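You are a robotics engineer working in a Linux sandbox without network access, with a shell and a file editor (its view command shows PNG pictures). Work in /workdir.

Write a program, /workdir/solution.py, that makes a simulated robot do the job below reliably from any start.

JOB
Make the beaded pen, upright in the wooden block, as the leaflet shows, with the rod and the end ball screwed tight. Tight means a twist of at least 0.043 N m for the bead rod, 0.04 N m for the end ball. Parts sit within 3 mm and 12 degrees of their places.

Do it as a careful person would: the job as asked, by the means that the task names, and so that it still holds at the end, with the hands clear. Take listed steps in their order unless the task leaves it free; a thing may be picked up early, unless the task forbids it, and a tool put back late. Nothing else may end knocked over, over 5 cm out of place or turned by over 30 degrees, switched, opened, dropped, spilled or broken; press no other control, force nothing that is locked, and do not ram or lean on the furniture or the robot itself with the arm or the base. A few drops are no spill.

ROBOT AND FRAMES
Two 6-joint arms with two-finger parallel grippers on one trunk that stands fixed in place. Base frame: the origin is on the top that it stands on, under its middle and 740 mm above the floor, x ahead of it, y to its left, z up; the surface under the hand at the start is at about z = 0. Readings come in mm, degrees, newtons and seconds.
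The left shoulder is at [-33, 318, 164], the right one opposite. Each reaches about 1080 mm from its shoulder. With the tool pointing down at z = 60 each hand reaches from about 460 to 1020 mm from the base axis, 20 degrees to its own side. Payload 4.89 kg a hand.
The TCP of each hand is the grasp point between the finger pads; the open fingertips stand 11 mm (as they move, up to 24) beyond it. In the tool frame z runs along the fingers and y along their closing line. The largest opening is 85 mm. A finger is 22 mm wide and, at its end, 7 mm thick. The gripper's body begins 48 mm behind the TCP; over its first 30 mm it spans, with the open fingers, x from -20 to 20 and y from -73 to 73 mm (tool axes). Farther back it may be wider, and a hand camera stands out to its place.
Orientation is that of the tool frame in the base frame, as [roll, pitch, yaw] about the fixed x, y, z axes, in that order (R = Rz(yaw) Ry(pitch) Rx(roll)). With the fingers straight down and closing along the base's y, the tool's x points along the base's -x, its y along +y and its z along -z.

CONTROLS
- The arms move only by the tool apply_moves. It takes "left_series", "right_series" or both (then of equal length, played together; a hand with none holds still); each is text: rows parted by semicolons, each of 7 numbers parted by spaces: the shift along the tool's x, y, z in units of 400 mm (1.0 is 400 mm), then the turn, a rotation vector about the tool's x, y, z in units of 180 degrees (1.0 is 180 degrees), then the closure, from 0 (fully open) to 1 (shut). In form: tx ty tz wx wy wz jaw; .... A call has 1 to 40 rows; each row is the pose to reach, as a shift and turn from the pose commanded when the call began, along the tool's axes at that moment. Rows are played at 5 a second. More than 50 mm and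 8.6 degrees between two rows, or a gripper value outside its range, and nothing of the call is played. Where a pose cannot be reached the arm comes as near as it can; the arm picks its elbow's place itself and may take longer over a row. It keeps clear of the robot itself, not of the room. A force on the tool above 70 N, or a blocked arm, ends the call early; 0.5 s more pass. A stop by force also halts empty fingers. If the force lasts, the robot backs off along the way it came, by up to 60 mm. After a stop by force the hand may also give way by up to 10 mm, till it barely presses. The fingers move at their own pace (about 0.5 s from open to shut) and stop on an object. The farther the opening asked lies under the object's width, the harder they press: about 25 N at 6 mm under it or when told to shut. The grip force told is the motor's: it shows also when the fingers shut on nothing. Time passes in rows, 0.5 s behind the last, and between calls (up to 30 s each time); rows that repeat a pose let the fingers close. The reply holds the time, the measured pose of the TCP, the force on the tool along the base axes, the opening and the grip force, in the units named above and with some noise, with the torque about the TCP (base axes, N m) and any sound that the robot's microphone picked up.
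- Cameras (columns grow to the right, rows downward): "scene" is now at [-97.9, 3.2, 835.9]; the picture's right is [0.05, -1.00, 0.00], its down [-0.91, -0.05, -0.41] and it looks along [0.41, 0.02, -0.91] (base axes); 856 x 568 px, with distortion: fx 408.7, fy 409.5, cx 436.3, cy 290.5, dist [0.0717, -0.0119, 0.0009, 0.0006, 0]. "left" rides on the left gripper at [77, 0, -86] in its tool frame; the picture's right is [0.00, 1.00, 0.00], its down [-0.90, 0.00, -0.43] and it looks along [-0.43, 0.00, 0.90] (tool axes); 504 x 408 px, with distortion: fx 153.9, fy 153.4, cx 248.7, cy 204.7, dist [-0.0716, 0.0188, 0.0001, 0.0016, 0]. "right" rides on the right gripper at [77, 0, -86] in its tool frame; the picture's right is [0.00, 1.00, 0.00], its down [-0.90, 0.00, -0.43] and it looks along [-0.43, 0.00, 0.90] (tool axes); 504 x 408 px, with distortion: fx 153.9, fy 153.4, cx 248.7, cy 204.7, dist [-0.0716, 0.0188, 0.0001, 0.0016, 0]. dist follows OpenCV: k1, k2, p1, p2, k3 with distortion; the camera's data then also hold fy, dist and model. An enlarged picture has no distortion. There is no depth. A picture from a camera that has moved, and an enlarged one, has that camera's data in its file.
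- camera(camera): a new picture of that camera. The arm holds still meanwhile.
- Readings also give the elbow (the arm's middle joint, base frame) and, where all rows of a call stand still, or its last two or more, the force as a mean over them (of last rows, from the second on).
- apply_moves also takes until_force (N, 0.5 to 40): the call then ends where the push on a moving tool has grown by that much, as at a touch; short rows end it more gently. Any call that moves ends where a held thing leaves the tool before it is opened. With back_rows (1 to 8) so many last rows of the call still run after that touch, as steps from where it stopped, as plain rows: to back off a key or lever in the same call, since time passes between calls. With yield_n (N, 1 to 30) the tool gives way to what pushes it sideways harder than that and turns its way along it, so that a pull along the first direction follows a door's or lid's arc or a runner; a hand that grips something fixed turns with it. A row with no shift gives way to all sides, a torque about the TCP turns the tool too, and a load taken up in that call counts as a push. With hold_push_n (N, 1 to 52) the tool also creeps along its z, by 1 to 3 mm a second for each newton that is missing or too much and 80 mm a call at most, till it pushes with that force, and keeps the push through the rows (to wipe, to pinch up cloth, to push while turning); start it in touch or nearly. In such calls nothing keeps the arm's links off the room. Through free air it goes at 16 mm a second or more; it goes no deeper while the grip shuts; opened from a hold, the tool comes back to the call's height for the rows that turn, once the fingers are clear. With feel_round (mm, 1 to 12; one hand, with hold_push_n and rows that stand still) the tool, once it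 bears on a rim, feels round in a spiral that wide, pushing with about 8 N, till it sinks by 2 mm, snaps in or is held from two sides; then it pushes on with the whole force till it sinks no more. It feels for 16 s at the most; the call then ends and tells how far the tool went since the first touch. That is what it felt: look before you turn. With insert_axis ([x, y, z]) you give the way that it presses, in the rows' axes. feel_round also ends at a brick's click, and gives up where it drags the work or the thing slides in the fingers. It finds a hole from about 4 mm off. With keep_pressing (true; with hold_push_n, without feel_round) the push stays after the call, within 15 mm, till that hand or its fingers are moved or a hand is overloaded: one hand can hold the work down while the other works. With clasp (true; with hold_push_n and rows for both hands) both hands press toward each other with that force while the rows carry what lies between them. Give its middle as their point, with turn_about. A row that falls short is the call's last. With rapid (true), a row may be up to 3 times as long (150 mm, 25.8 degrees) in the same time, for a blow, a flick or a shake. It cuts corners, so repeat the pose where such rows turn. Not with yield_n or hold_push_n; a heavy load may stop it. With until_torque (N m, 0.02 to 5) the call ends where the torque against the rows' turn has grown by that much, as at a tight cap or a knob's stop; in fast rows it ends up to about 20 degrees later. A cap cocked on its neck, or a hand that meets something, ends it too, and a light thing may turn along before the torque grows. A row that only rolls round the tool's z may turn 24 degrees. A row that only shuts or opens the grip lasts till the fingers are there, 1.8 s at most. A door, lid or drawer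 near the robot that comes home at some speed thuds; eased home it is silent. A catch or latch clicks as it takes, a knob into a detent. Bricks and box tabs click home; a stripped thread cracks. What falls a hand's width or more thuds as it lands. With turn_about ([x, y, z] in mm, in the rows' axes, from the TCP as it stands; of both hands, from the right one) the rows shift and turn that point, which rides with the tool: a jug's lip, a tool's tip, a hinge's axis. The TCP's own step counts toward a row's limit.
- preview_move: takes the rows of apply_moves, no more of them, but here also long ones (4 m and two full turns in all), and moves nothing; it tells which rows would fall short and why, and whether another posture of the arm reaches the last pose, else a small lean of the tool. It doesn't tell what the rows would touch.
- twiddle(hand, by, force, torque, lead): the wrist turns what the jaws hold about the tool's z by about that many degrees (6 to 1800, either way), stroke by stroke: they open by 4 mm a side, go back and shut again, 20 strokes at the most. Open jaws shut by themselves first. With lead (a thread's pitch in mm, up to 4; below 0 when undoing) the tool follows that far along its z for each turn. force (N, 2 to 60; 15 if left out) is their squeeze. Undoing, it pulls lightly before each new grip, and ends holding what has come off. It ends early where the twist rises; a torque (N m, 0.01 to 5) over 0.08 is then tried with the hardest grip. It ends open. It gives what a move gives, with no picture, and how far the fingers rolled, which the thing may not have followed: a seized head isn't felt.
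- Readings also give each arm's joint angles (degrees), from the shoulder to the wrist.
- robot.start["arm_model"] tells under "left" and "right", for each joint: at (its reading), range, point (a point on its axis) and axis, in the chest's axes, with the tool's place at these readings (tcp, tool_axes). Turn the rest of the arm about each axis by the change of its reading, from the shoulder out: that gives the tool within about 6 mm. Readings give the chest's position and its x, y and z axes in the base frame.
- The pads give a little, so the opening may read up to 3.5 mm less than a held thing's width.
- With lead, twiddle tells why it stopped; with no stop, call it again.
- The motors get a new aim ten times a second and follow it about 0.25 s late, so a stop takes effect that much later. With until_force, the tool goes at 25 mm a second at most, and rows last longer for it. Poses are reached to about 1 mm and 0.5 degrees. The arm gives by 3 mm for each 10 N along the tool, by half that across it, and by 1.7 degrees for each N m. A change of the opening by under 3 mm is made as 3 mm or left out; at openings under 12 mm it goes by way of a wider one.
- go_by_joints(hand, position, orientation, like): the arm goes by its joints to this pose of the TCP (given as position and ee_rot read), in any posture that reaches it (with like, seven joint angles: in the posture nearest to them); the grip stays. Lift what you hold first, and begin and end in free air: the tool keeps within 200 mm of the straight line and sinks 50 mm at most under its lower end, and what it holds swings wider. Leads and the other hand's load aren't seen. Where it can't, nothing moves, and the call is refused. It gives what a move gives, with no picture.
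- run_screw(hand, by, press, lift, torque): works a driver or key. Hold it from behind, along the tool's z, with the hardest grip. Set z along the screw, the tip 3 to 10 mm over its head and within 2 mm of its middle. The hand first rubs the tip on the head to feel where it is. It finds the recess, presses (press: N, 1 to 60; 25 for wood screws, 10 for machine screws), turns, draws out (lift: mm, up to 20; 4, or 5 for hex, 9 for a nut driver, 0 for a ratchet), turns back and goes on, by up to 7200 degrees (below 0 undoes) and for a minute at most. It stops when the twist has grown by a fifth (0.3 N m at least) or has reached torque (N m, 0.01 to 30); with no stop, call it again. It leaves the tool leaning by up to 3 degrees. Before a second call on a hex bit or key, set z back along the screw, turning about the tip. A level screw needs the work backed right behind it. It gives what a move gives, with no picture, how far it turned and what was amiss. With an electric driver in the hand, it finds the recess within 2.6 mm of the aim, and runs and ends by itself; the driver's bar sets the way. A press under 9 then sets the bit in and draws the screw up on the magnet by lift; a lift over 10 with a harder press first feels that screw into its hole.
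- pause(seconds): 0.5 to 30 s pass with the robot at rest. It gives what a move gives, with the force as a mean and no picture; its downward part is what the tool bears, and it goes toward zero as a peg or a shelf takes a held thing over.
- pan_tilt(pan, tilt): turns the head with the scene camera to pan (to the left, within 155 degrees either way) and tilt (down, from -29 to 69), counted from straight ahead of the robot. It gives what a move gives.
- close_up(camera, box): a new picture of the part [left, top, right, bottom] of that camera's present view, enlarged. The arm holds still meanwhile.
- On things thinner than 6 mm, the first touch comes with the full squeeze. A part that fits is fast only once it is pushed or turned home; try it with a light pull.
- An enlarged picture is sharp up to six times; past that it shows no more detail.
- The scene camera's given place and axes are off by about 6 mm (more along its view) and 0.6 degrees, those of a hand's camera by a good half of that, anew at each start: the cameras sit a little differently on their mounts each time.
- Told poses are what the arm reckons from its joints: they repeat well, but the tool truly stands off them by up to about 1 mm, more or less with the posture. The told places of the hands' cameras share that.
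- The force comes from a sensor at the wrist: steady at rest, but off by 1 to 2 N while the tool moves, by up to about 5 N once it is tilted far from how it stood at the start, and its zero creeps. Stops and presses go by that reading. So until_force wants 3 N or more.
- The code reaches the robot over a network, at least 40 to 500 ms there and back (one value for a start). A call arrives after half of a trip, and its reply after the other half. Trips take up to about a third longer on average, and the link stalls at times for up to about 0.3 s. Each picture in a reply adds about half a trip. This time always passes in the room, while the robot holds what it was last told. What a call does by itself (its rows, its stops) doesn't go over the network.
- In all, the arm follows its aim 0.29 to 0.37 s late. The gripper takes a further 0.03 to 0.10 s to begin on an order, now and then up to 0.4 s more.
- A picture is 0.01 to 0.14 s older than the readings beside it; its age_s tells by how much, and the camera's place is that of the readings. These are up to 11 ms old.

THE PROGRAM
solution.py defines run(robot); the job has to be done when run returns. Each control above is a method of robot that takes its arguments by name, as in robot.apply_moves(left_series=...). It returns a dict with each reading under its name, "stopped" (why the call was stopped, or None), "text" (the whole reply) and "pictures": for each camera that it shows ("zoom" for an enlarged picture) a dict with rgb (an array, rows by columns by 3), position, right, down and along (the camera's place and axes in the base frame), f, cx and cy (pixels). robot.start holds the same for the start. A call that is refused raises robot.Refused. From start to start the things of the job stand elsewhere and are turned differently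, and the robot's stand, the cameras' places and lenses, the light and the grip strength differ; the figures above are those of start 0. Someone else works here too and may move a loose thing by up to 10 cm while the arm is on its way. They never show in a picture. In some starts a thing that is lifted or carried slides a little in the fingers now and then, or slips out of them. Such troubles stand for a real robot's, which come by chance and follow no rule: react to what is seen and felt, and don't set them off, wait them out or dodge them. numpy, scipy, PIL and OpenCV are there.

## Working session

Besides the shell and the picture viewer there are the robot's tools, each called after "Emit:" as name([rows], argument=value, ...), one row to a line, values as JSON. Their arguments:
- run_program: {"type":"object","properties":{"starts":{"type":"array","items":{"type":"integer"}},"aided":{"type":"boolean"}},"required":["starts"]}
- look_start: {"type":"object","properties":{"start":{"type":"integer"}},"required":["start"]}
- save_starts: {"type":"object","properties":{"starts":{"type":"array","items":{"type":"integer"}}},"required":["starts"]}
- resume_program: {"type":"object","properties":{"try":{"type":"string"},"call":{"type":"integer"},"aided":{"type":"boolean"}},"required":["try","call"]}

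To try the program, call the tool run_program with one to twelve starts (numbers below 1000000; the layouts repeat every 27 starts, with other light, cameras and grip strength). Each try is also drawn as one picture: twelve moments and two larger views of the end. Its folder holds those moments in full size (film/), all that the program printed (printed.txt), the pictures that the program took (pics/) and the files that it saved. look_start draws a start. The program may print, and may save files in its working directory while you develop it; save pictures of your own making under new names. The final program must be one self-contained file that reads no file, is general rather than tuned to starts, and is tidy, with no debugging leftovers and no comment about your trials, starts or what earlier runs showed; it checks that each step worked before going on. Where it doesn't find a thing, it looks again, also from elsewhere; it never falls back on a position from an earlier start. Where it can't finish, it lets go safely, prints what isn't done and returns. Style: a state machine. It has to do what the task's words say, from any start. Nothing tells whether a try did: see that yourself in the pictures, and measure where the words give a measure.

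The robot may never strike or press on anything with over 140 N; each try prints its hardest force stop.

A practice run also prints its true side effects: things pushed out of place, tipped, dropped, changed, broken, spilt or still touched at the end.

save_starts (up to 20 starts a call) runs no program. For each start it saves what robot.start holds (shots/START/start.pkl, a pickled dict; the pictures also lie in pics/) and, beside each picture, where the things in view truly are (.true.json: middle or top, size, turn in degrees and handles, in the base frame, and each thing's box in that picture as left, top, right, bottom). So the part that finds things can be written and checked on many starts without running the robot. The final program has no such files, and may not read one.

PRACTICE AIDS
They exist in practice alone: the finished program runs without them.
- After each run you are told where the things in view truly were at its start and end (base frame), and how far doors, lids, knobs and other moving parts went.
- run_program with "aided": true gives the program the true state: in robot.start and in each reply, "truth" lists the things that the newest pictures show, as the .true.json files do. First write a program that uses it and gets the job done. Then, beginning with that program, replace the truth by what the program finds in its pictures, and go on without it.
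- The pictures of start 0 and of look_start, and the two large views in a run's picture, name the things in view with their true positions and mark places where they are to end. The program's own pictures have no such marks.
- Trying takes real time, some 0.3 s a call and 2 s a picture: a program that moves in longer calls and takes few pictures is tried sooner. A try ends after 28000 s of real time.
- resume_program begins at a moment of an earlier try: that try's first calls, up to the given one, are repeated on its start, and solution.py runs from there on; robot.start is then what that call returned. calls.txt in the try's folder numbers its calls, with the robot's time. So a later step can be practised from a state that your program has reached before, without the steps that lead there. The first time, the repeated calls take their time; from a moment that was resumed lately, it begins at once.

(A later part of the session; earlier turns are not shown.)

View /workdir/tmp/a.png

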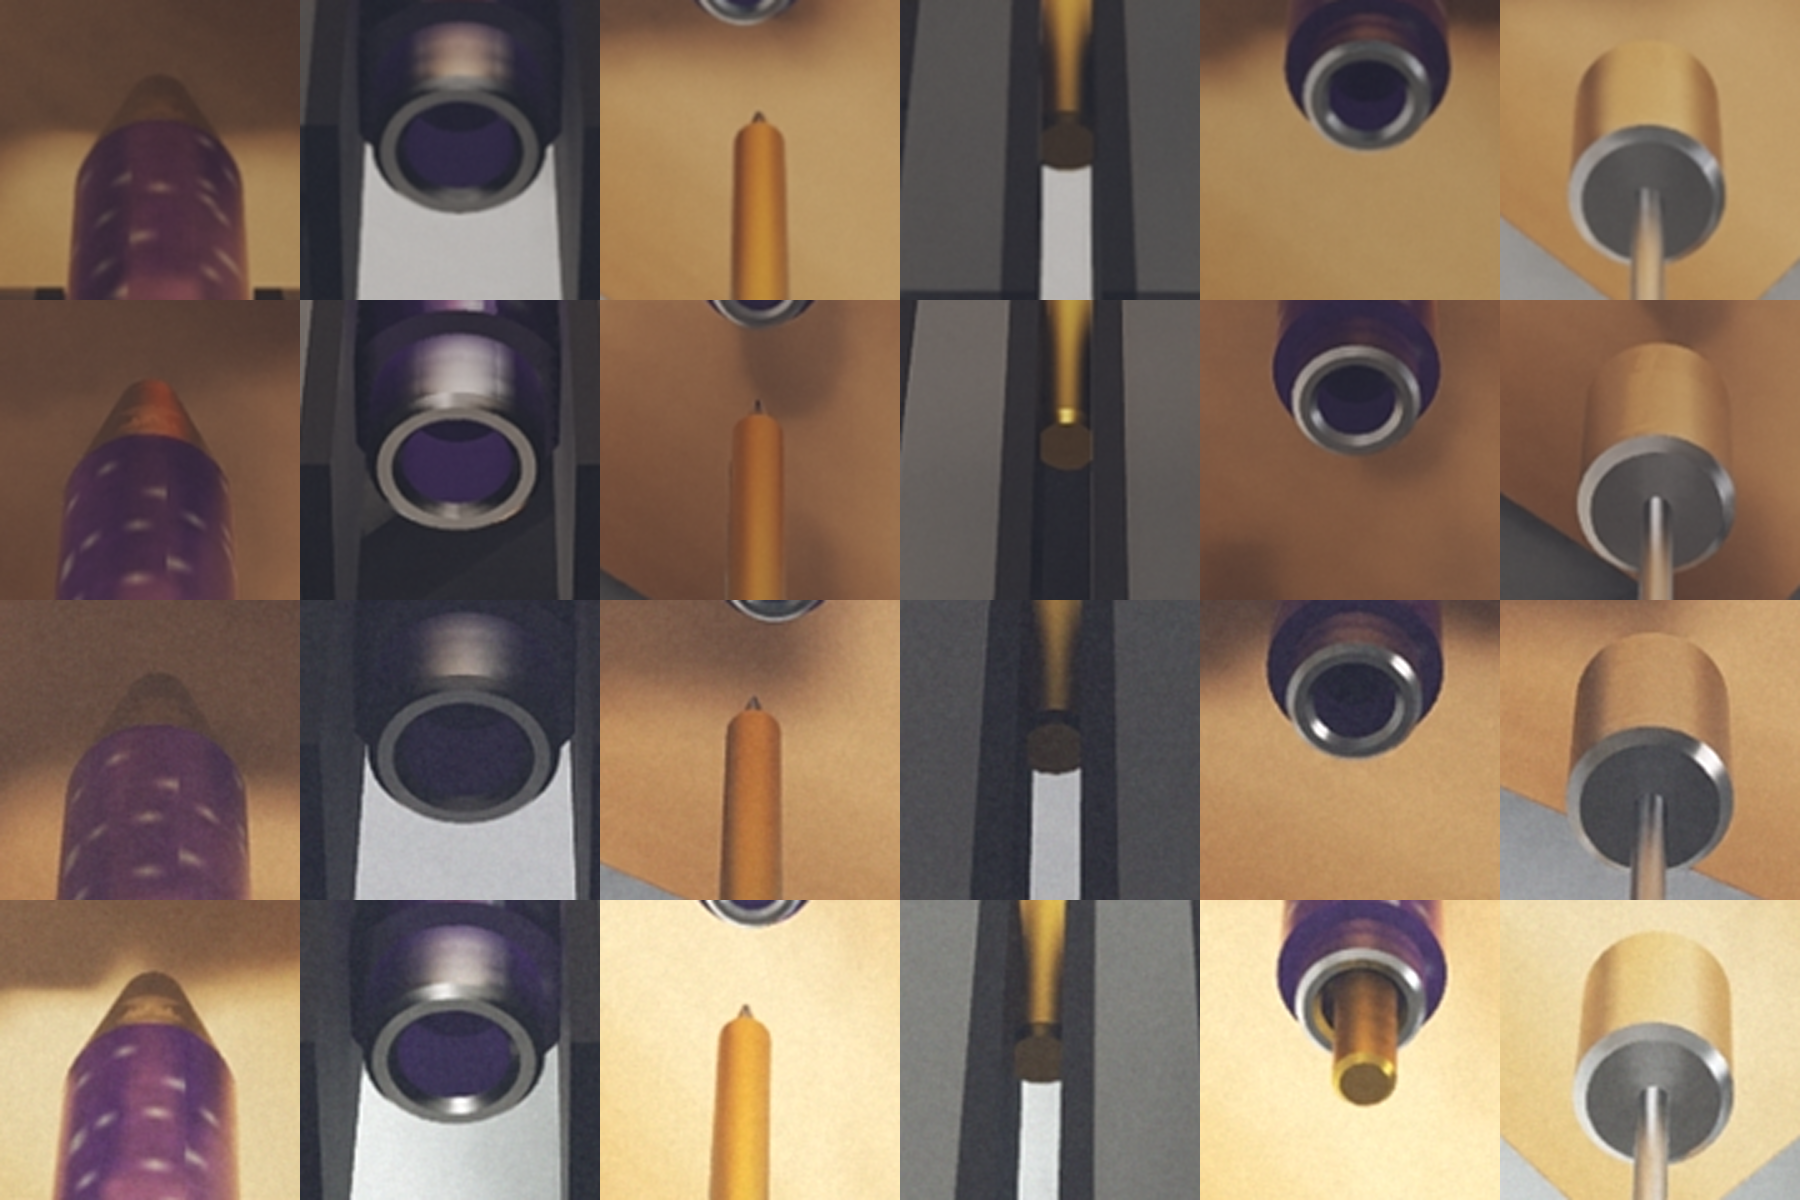

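```bash
cd /workdir && ls && wc -l src/* && cat src/a_head.py src/b_arm.py
```

```text
dev
pics
runs
shots
solution.py
src
start0
tmp
   44 src/a_head.py
  207 src/b_arm.py
  149 src/c_view.py
  142 src/d_things.py
  497 src/e_job.py
 1039 total
"""Assemble the beaded pen in its wooden block.

Lengths are in mm, angles in degrees, and places in the base frame unless said otherwise.
"""
import colorsys
from collections import Counter, namedtuple

import cv2
import numpy as np
from scipy.optimize import least_squares, minimize
from scipy.spatial.transform import Rotation

UP = np.array([0.0, 0.0, 1.0])


class Trouble(Exception):
    """A step did not work out; the message says what was seen or felt."""


def heading(azimuth):
    a = np.radians(azimuth)
    return np.array([np.cos(a), np.sin(a), 0.0])


def at_height(point, z):
    return np.array([point[0], point[1], z], float)


def unit(v):
    return v / np.linalg.norm(v)


def apart(a, b):
    """Distance between two points as seen from above."""
    return float(np.hypot(a[0] - b[0], a[1] - b[1]))


def attitude(yaw, lean=0.0):
    """Tool axes with the camera toward azimuth `yaw` and the fingers tipped that way by `lean`."""
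    c, s = np.cos(np.radians(lean)), np.sin(np.radians(lean))
    x, z = c * heading(yaw) + s * UP, s * heading(yaw) - c * UP
    return np.column_stack([x, np.cross(z, x), z])


# --------------------------------------------------------------------------- the arms

SIDE = {"left": 1, "right": -1}
UPPER_ARM, FOREARM, WRIST_OFFSET, WRIST_LINK, TOOL_LENGTH = 425.0, 392.0, 134.0, 100.0, 242.0
FULL_OPENING = 85.0
FINGERTIP = 24.0
CAMERA_IN_TOOL = np.array([77.0, 0.0, -86.0])
CAMERA_AXES_IN_TOOL = np.array([[0, 1, 0], [-0.9028, 0, -0.43], [-0.43, 0, 0.9028]]).T


def capsule(a, b, radius):
    """A rounded bar as a chain of balls: rows of x, y, z, radius."""
    a, b = np.asarray(a, float), np.asarray(b, float)
    count = int(np.linalg.norm(b - a) / max(0.6 * radius, 8.0)) + 2
    return np.column_stack([np.linspace(a, b, count), np.full(count, radius)])


def gap(first, second):
    """The least free space between two sets of balls."""
    reach = np.linalg.norm(first[:, None, :3] - second[None, :, :3], axis=2)
    return float((reach - first[:, None, 3] - second[None, :, 3]).min())


MAST = np.vstack([capsule([-10, 0, 0], [-65, 0, 800], 28), capsule([0, 0, 60], [60, 0, 60], 30)])


class Posture:
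    """How an arm stands, elbow up, with its tool at a pose; `fits` tells if its joints allow it."""

    def __init__(self, base, place, axes, opening):
        side = np.sign(base[1])
        x, y, z = axes.T
        centre = place - TOOL_LENGTH * z
        reach = max(apart(centre, base), WRIST_OFFSET)
        swing = np.arctan2(centre[1] - base[1], centre[0] - base[0]) + side * np.arcsin(WRIST_OFFSET / reach)
        ahead = heading(np.degrees(swing))
        inward = side * np.cross(ahead, UP)
        link = unit(side * np.cross(inward, z) + 1e-9)
        wrist = centre - WRIST_LINK * link - WRIST_OFFSET * inward
        out, rise = (wrist - base) @ ahead, wrist[2] - base[2]
        cos_elbow = (out ** 2 + rise ** 2 - UPPER_ARM ** 2 - FOREARM ** 2) / (2 * UPPER_ARM * FOREARM)
        bend = np.arccos(np.clip(cos_elbow, -1, 1))
        lift = np.arctan2(out, rise) - np.arctan2(FOREARM * np.sin(bend), UPPER_ARM + FOREARM * np.cos(bend))
        elbow = base + UPPER_ARM * (np.sin(lift) * ahead + np.cos(lift) * UP)
        pitch = np.degrees(lift + bend + np.arctan2(link[2], link @ ahead))
        roll = np.degrees(np.arctan2(np.cross(link, x) @ z, -link @ x))
        self.neutral_yaw = np.degrees(swing) + 180
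        self.fits = (reach > WRIST_OFFSET + 10 and 12 < np.degrees(bend) < 160 and abs(np.degrees(lift)) < 90
                     and pitch > -60 and abs(z @ inward) < 0.975 and abs(roll) < 165)
        self.root = np.vstack([capsule(base - 160 * UP, base - 90 * UP, 72),
                               capsule(base - 40 * UP, base + 20 * UP, 60),
                               capsule(base, base + 155 * inward, 60),
                               capsule(base + 138 * inward, elbow + 138 * inward, 50)])
        self.limb = np.vstack([capsule(elbow + 150 * inward, elbow + 10 * inward, 58), capsule(elbow, wrist, 42)])
        self.wrist = np.vstack([capsule(wrist - 10 * inward, wrist + WRIST_OFFSET * inward, 42),
                                capsule(centre - 120 * link, centre + 10 * link, 42),
                                capsule(centre - 20 * z, place - 105 * z, 42)])
        half = opening / 2
        self.tool = np.vstack([capsule(place - 70 * z - 38 * y, place - 70 * z + 38 * y, 26),
                               capsule(place - 92 * z + 80 * x, place - 100 * z + 40 * x, 27)]
                              + [capsule(place + 12 * z + s * (half + 4) * y, place - 45 * z + s * (half + 26) * y, 12)
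                                 for s in (-1, 1)])
        self.whole = np.vstack([self.root, self.limb, self.wrist, self.tool])

    def room(self, obstacles):
        """The least free space to the arm's own root and to the obstacles; negative if out of reach."""
        if not self.fits:
            return -1000.0
        outer = np.vstack([self.wrist, self.tool])
        arm = np.vstack([self.limb, self.wrist])
        return min(gap(outer, self.root), gap(np.vstack([arm, self.tool]), obstacles),
                   2 * ((arm[:, 2] - arm[:, 3]).min() - 35))


class Hand:
    """One arm: keeps track of its commanded pose, and turns absolute poses into rows."""

    def __init__(self, robot, name, readings):
        self.robot, self.name, self.readings = robot, name, readings
        self.base = np.array(robot.start["arm_model"][name]["point"][0]) + readings["chest position"]
        self.aim, self.aim_axes = self.place, self.axes
        self.jaw = float(np.clip(1 - self.opening / FULL_OPENING, 0, 1))
        self.camera_shift, self.camera_turn = np.zeros(3), np.eye(3)
        self.white, self.parked, self.calibrated = np.ones(3), False, False
        self.yaw = self.lean = 0.0
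        self.take_bearings(self.posture().neutral_yaw)

    def reading(self, what):
        return np.array(self.readings[f"{self.name}_{what}"], float)

    @property
    def place(self):
        return self.reading("position")

    @property
    def axes(self):
        return Rotation.from_euler("xyz", self.reading("ee_rot"), degrees=True).as_matrix()

    @property
    def opening(self):
        return float(self.reading("opening"))

    def posture(self, place=None, yaw=None, lean=0.0, opening=30.0):
        if place is None:
            return Posture(self.base, self.place, self.axes, self.opening)
        return Posture(self.base, np.asarray(place, float), attitude(180 if yaw is None else yaw, lean), opening)

    def take_bearings(self, near_yaw):
        """Set yaw and lean from the readings, with the yaw counted on from `near_yaw`."""
        _, y, z = self.axes.T
        yaw = np.degrees(np.arctan2(y[0], -y[1]))
        self.yaw = near_yaw + (yaw - near_yaw + 180) % 360 - 180
        self.lean = np.degrees(np.arctan2(z @ heading(yaw), -z[2]))

    def series(self, poses):
        rows = []
        for place, yaw, lean in poses:
            shift = self.aim_axes.T @ (place - self.aim) / 400
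            turn = Rotation.from_matrix(self.aim_axes.T @ attitude(yaw, lean)).as_rotvec() / np.pi
            rows.append(" ".join(f"{v:.6f}" for v in (*shift, *turn, self.jaw)))
        return {f"{self.name}_series": ";".join(rows)}

    def can_reach(self, poses):
        return "every row is in reach" in self.robot.preview_move(**self.series(poses))["text"]

    def play(self, poses, **options):
        """Run one call through the (place, yaw, lean) poses. True if it got to the last one."""
        reply = self.robot.apply_moves(**self.series(poses), **options)
        self.readings.update(reply)
        place, yaw, lean = poses[-1]
        miss = Rotation.from_matrix(self.axes @ attitude(yaw, lean).T).as_rotvec()
        if reply["stopped"] or np.linalg.norm(self.place - place) > 4 or np.linalg.norm(miss) > 0.035:
            self.aim, self.aim_axes = self.place, self.axes
            self.take_bearings((self.yaw + yaw) / 2)
            if "left the tool" in (reply["stopped"] or ""):
                raise Trouble(f"it slipped out of the {self.name} hand")
            return False
        # The readings scatter about the commanded pose, so its estimate follows them only slowly.
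        trust = 0.25 if np.linalg.norm(self.reading("contact_force")) < 3 else 0.0
        self.aim = place + trust * (self.place - place)
        self.aim_axes = Rotation.from_rotvec(trust * miss).as_matrix() @ attitude(yaw, lean)
        self.yaw, self.lean = yaw, lean
        return True

    def slide(self, place=None, yaw=None, lean=None, opening=None, step=40.0, turn_step=8.0, about=None,
              rest=1, **options):
        """Go straight to a pose, or swing round the upright line through `about`. True if it got there."""
        start = np.array([*self.aim, self.yaw, self.lean])
        goal = np.array([*(self.aim if place is None else place),
                         self.yaw if yaw is None else yaw, self.lean if lean is None else lean])
        if opening is not None:
            self.jaw = float(np.clip(1 - opening / FULL_OPENING, 0, 1))
        change = goal - start
        count = int(max(1, np.ceil(np.linalg.norm(change[:3]) / step), np.ceil(np.hypot(*change[3:]) / turn_step)))
        poses = []
        for row in np.linspace(start, goal, count + 1)[1:]:
            if about is not None:
                row[:3] = about + Rotation.from_rotvec(UP * np.radians(row[3] - start[3])).apply(row[:3] - about)
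            poses.append((row[:3], row[3], row[4]))
        per_call = int(min(36, 160 * count / max(np.hypot(*change[3:]), 1e-6)))
        for first in range(0, count, per_call):
            batch = poses[first:first + per_call]
            if not self.play(batch + batch[-1:] * rest, **options):
                return False
        return True

    def go(self, place=None, yaw=None, lean=None, opening=None, **pace):
        """A move through free air, which has to arrive."""
        if not self.slide(place, yaw, lean, opening, **pace):
            raise Trouble(f"the {self.name} hand did not arrive ({self.readings['stopped'] or 'it fell short'})")

    def feel(self, place, force=4.0, step=2.0):
        """Creep toward a place. True if something stopped the hand on the way."""
        return not self.slide(place, step=step, until_force=force)

    def press(self, force, search):
        """Push along the tool till it sinks no more, feeling round for the way in where it bears on a rim."""
        self.play([(self.aim, self.yaw, self.lean)] * 10, hold_push_n=force, feel_round=search)
        self.aim, self.aim_axes = self.place, self.axes

    def set_fingers(self, opening):
        self.slide(opening=opening, rest=2)
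        return self.opening

    def twist(self, axis):
        """The torque on the tool about an upright line; positive where it resists a clockwise turn."""
        felt = []
        for _ in range(4):
            self.readings.update(self.robot.pause(seconds=0.5))
            felt.append(self.reading("torque")[2] + np.cross(self.place - axis, self.reading("contact_force"))[2] / 1000)
        log('   felt', np.array(felt))
        return float(np.mean(felt))

    def look(self):
        return View(self.robot.camera(camera=self.name)["pictures"][self.name], self)

    def zoom(self, point, times=6.0):
        """An enlarged picture about a point."""
        lens = self.robot.start["pictures"][self.name]
        height, width = lens["rgb"].shape[:2]
        seen = CAMERA_AXES_IN_TOOL.T @ (self.axes.T @ (point - self.place) - CAMERA_IN_TOOL)
        half = np.array([width, height]) / (2 * times)
        middle = np.clip(to_pixels(seen, lens), half, [width, height] - half)
        box = [int(round(v)) for v in (*(middle - half), *(middle + half))]
        return View(self.robot.close_up(camera=self.name, box=box)["pictures"]["zoom"], self)
```

```bash
cd /workdir && cat src/c_view.py
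```

```text
# --------------------------------------------------------------------------- pictures


def to_pixels(seen, lens):
    """Pixels of points that are given in the camera's own axes."""
    x, y = np.moveaxis(seen[..., :2] / np.maximum(seen[..., 2:], 1.0), -1, 0)
    if "dist" in lens:
        k1, k2, p1, p2, k3 = lens["dist"]
        r2 = x * x + y * y
        radial = 1 + r2 * (k1 + r2 * (k2 + r2 * k3))
        x, y = (x * radial + 2 * p1 * x * y + p2 * (r2 + 2 * x * x),
                y * radial + 2 * p2 * x * y + p1 * (r2 + 2 * y * y))
    return np.stack([lens["cx"] + lens["f"] * x, lens["cy"] + lens.get("fy", lens["f"]) * y], axis=-1)


def sample(image, pixels):
    """Bilinear values of an image at an N x 2 array of pixels, zero outside."""
    height, width = image.shape[:2]
    inside = (pixels >= 0).all(1) & (pixels[:, 0] < width - 1) & (pixels[:, 1] < height - 1)
    pixels = np.where(inside[:, None], pixels, 0)
    (u, v), (a, b) = pixels.astype(int).T, (pixels % 1).T[:, :, None]
    mixed = ((image[v, u] * (1 - a) + image[v, u + 1] * a) * (1 - b)
             + (image[v + 1, u] * (1 - a) + image[v + 1, u + 1] * a) * b)
    return mixed * inside[:, None]


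class View:
    """A hand camera's picture with its corrected pose, and the tool's pose at that moment."""

    def __init__(self, picture, hand):
        self.lens = picture
        self.rgb = picture["rgb"].astype(np.float32)
        self.told_eye = np.array(picture["position"], float)
        self.told_axes = np.column_stack([picture[k] for k in ("right", "down", "along")])
        self.tool_axes = self.told_axes @ CAMERA_AXES_IN_TOOL.T
        self.tool_place = self.told_eye - self.tool_axes @ CAMERA_IN_TOOL
        self.correct(hand.camera_shift, hand.camera_turn)
        smooth = cv2.GaussianBlur(np.sqrt(self.rgb), (0, 0), 1.1)
        self.slopes = np.dstack([cv2.Sobel(smooth, cv2.CV_32F, *d, ksize=3) / 8 for d in ((1, 0), (0, 1))])

    def correct(self, shift, turn):
        """Apply the error of the camera's mounting, given in the tool's axes."""
        self.eye = self.told_eye + self.tool_axes @ shift
        self.axes = self.tool_axes @ turn @ self.tool_axes.T @ self.told_axes

    def pixels(self, points):
        return to_pixels((np.asarray(points, float) - self.eye) @ self.axes, self.lens)

    def ray(self, pixel):
        """The line of sight through a pixel of an enlarged picture."""
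        lens = self.lens
        return unit(self.axes @ [(pixel[0] - lens["cx"]) / lens["f"], (pixel[1] - lens["cy"]) / lens["f"], 1])

    def on_level(self, point, z):
        """Where the line of sight through a point meets the height z."""
        return self.eye + (point - self.eye) * (z - self.eye[2]) / (point[2] - self.eye[2])

    def in_tool(self, point):
        return self.tool_axes.T @ (point - self.tool_place)

    def from_tool(self, point):
        return self.tool_place + self.tool_axes @ point

    def trace(self, outline):
        """Pixels, unit normals and weights along an outline: a list of (weight, curve in space)."""
        points, normals, weights = [], [], []
        for weight, curve in outline:
            line = self.pixels(curve)
            along = np.gradient(line, axis=0)
            points.append(line)
            normals.append(along[:, ::-1] * [1, -1] / (np.linalg.norm(along, axis=1, keepdims=True) + 1e-9))
            weights.append(np.full(len(line), weight / len(line)))
        weights = np.concatenate(weights)
        return np.vstack(points), np.vstack(normals), weights / weights[weights > 0].sum()

    @staticmethod
    def edginess(slopes, nx, ny):
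        """0 to 1: how clearly an edge with that normal shows."""
        gx, gy = slopes[..., :3], slopes[..., 3:]
        across = np.linalg.norm(gx * nx + gy * ny, axis=-1)
        along = np.linalg.norm(gx * ny - gy * nx, axis=-1)
        strength = np.maximum(across - along, 0)
        return strength / (strength + 0.25)

    def match(self, outline):
        """Up to 1: how well the picture's edges follow an outline. Curves of negative weight must not show."""
        points, normals, weights = self.trace(outline)
        return float(weights @ self.edginess(sample(self.slopes, points), normals[:, :1], normals[:, 1:]))

    def find(self, shape, guess, radius):
        """Fit the outline shape(point, eye) within `radius` of a guess, at its height. Gives point and match."""
        guess = np.asarray(guess, float)
        points, normals, weights = self.trace(shape(guess, self.eye))
        span = int(radius * self.lens["f"] / np.linalg.norm(guess - self.eye)) + 1
        side = 2 * span + 1
        padded = np.pad(self.slopes, ((side, side), (side, side), (0, 0)))
        votes = np.zeros((side, side))
        for (u, v), normal, weight in zip(np.round(points).astype(int) + span + 1, normals, weights):
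            window = padded[max(v, 0):v + side, max(u, 0):u + side]
            if window.shape[:2] == votes.shape:
                votes += weight * self.edginess(window, *normal)
        row, column = np.unravel_index(votes.argmax(), votes.shape)
        rough = self.on_level(self.eye + self.ray(self.pixels(guess) + [column - span, row - span]), guess[2])
        best = minimize(lambda d: -self.match(shape(rough + [*d, 0], self.eye)), [0, 0], method="Nelder-Mead",
                        options={"initial_simplex": [[0, 0], [0.2, 0], [0, 0.2]], "xatol": 0.01, "fatol": 1e-3})
        return rough + [*best.x, 0], -best.fun

    def colour(self, point, radius):
        """The middling colour of a round thing."""
        spots = np.vstack([globe(point, share * radius, self.eye) for share in (0.45, 0.6, 0.75)])
        return np.median(sample(self.rgb, self.pixels(spots)), axis=0)

    def plan(self, corner, shape, z, pitch):
        """The picture as a map of the level z: rows run along x and columns along y from `corner`."""
        i, j = np.indices(shape)
        grid = self.pixels(np.dstack([corner[0] + pitch * i, corner[1] + pitch * j, np.full(shape, z)]))
        return cv2.remap(self.rgb, grid.astype(np.float32), None, cv2.INTER_LINEAR, borderValue=(0, 0, 0))


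def crossing(sightings):
    """The point nearest to the lines of sight of (view, point) pairs, and their worst miss."""
    across = [np.eye(3) - np.outer(d, d) for d in (unit(point - view.eye) for view, point in sightings)]
    eyes = [view.eye for view, _ in sightings]
    point = np.linalg.solve(sum(across), sum(a @ eye for a, eye in zip(across, eyes)))
    return point, max(np.linalg.norm(a @ (point - eye)) for a, eye in zip(across, eyes))


def ring(centre, radius, eye, start=-180, end=180):
    """An arc of a level circle; angle 0 is the side nearest to the eye."""
    near = np.arctan2(eye[1] - centre[1], eye[0] - centre[0])
    a = near + np.radians(np.linspace(start, end, int((radius + 1.5) * (end - start) / 40)))
    return centre + radius * np.column_stack([np.cos(a), np.sin(a), 0 * a])


def flanks(weight, point, radius, first, last, eye):
    """The outline of an upright cylinder that reaches from `first` to `last` above a point."""
    across = radius * unit(np.cross(UP, eye - point))
    axis = np.linspace(point + first * UP, point + last * UP, max(4, int(abs(last - first))))
    return [(weight / 2, axis + side * across) for side in (-1, 1)]


def globe(centre, radius, eye):
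    """The outline of a ball."""
    sight = unit(centre - eye)
    across = unit(np.cross(UP, sight))
    a = np.linspace(0, 2 * np.pi, 64)[:, None]
    return centre + radius * (np.cos(a) * across + np.sin(a) * np.cross(sight, across))
```

```bash
cd /workdir && cat src/d_things.py
```

```text
# --------------------------------------------------------------------------- the things

BLOCK_SIZE, BLOCK_TOP, HOLE_RADIUS = (100, 100), 46.0, 6.45
BOARD_SIZE, BOARD_TOP = (160, 180), 18.0
RACK_OFFSET, RACK_TOP = 41.0, 48.0
MAP_CORNER, MAP_SHAPE, MAP_PITCH = np.array([-30.0, -570.0]), (200, 370), 3.0


def on_board(board, seat, z):
    """A place given along the sides of a board, which is a centre and a turn."""
    centre, turn = board
    return at_height(centre, z) + seat[0] * heading(turn) + seat[1] * heading(turn + 90)


def warmth(rgb):
    return np.log(rgb[..., 0] + 8) - np.log(rgb[..., 2] + 8)


def darkness(rgb):
    return -np.log(rgb.max(axis=-1) + 8)


def boxes(view, quality, size, top, count):
    """The best (score, centre, turn) of boxes on the table whose colour has more of a quality than the table."""
    slopes = []
    for z in (top, 0.0):
        field = cv2.GaussianBlur(quality(view.plan(MAP_CORNER, MAP_SHAPE, z, MAP_PITCH)), (0, 0), 0.7)
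        slope = np.dstack(np.gradient(field))
        slopes.append(slope / (np.linalg.norm(slope, axis=2, keepdims=True) + 0.06))
    span = int(np.hypot(*size) / 2 / MAP_PITCH) + 2
    offsets = MAP_PITCH * np.dstack(np.mgrid[-span:span + 1, -span:span + 1])
    turns = np.arange(0, 90 if size[0] == size[1] else 180, 2.5)
    scores = []
    for turn in turns:
        sides = []
        for side in range(4):
            outward, along = heading(turn + 90 * side)[:2], heading(turn + 90 * side + 90)[:2]
            line = (np.maximum(MAP_PITCH - np.abs(offsets @ outward - size[side % 2] / 2), 0)
                    * (np.abs(offsets @ along) < size[1 - side % 2] / 2 - 4))
            sides.append(np.maximum(*(cv2.filter2D(np.float32(slope @ -outward), -1, np.float32(line / line.sum()),
                                                   borderType=cv2.BORDER_CONSTANT) for slope in slopes)))
        scores.append((np.mean(sides, axis=0) + np.min(sides, axis=0)) / 2)
    best, found = np.max(scores, axis=0), []
    for _ in range(count):
        i, j = np.unravel_index(best.argmax(), best.shape)
        turn = turns[np.argmax([score[i, j] for score in scores])]
        found.append((float(best[i, j]), at_height(MAP_CORNER + MAP_PITCH * np.array([i, j]), 0), float(turn)))
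        cv2.circle(best, (int(j), int(i)), int(0.8 * min(size) / MAP_PITCH), 0, -1)
    return found


def survey(view):
    """The centre and turn of those of "block", "parts" and "beads" that a picture from high up shows."""
    layout = {"block": (centre, turn) for score, centre, turn in boxes(view, warmth, BLOCK_SIZE, BLOCK_TOP, 1)
              if score > 0.35}
    for score, centre, turn in boxes(view, darkness, BOARD_SIZE, BOARD_TOP, 3)[::-1]:
        one, other = (np.median(warmth(sample(view.rgb, view.pixels(
            [on_board((centre, turn), (x, y), RACK_TOP) for x in range(-48, 49, 4)]))))
            for y in (RACK_OFFSET, -RACK_OFFSET))
        log('board', score, centre[:2], turn, one - other)
        if score > 0.32:
            layout["parts" if abs(one - other) > 0.25 else "beads"] = (centre, turn + 180 * (other > one))
    return layout


def hole(point, eye):
    return [(1, ring(point, HOLE_RADIUS, eye))]


def barrel_top(point, eye):
    return [(2, ring(point, 4.55, eye)), (1, ring(point, 2.95, eye)), (1, ring(point - 6.8 * UP, 6, eye, -100, 100)),
            *flanks(1, point, 6, -18, -7, eye)]


def barrel_foot(point, eye):
    return [(1, ring(point, 6.3, eye, -90, 90)), *flanks(3, point, 6, 2, 26, eye)]


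def stick_top(radius):
    """The upper end of a thin upright stick."""
    def shape(point, eye):
        return [(1, ring(point - 0.4 * UP, radius, eye, 100, 260)), *flanks(2, point, radius, -9, -1, eye),
                *flanks(-1, point, radius, 2 * radius, 2 * radius + 4, eye)]
    return shape


def rod_tip(bare):
    """The chamfered end of the rod, of which `bare` mm show."""
    def shape(point, eye):
        return [(3, ring(point - 0.7 * UP, 1.2, eye)), (0.7, ring(point, 0.5, eye)),
                *flanks(3, point, 1.2, -min(bare, 22), -2, eye), *flanks(-1, point, 1.2, 2.5, 6.5, eye)]
    return shape


def rod_cap(point, eye):
    return [(2, ring(point - 0.8 * UP, 6, eye)), *flanks(1, point, 1.2, 14, 26, eye)]


def round_bead(radius):
    def shape(point, eye):
        return [(4, globe(point, radius, eye)), (1, ring(point + (radius - 1.9) * UP, 1.56, eye, -90, 90))]
    return shape


def spacer(point, eye):
    return [(2, ring(point + 1.2 * UP, 6, eye)), (1, ring(point + 2 * UP, 4.9, eye)), (1, ring(point + 2 * UP, 2.37, eye))]


def ball(point, eye):
    return [(1, globe(point, 5.7, eye))]


# `mark` is the height of the shape's point while the part is on its board, and `reach` how far beyond the
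# TCP that point is held. `tint` tests hue, saturation and brightness.
Part = namedtuple("Part", "name width height mark reach shape tint seat", defaults=(None, None))
BARREL = Part("barrel", 12, 71, 89, -1, barrel_top, seat=(-35, RACK_OFFSET))
CARTRIDGE = Part("cartridge", 4, 78, 96, 13, stick_top(2.0), seat=(35, RACK_OFFSET))
ROD = Part("bead rod", 2.4, 96, 114, -9, rod_tip(76), seat=(-35, -45))
BALL = Part("end ball", 12, 11, 31.8, 18, ball, seat=(35, -45))
PINK = Part("pink bead", 12, 10, 31, 18, round_bead(6.1), lambda h, s, v: 270 < h < 350 and s > 0.1 and v > 0.6)
GOLD = Part("gold spacer", 12, 4, 28, 19, spacer, lambda h, s, v: 10 < h < 80 or s < 0.25 and v > 0.7)
WHITE = Part("white bead", 14, 12, 32, 18, round_bead(7.1), lambda h, s, v: s < 0.25 and v > 0.7)
TEAL = Part("teal bead", 18, 16, 34, 18, round_bead(8.9), lambda h, s, v: 150 < h < 215 and s > 0.2)
YELLOW = Part("yellow bead", 14, 12, 32, 18, round_bead(7.1), lambda h, s, v: 25 < h < 80 and s >= 0.25)
BEADS = [PINK, GOLD, WHITE, TEAL, YELLOW, GOLD, PINK]
LEAFLET = [BARREL, CARTRIDGE, ROD, *BEADS, BALL]
BEAD_SEATS = [(x, y) for x in (-52, 0, 52) for y in (-55, 0, 55)]

# Heights in the finished pen.
BARREL_TOP, CARTRIDGE_TOP, CAP_TOP, ROD_TOP, THREAD_PITCH = 81.0, 90.0, 96.0, 172.0, 0.75


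def recognise(view, white, part, guess, radius):
    """Where a part is near a guess, and how well it matches there; 0 if its colour is wrong."""
    point, match = view.find(part.shape, guess, radius)
    if part.tint:
        hue, saturation, value = colorsys.rgb_to_hsv(*(view.colour(point, part.width / 2) / white))
        log('   tint', part.name, match, 360 * hue, saturation, value)
        match *= part.tint(360 * hue, saturation, value)
    return point, match
```

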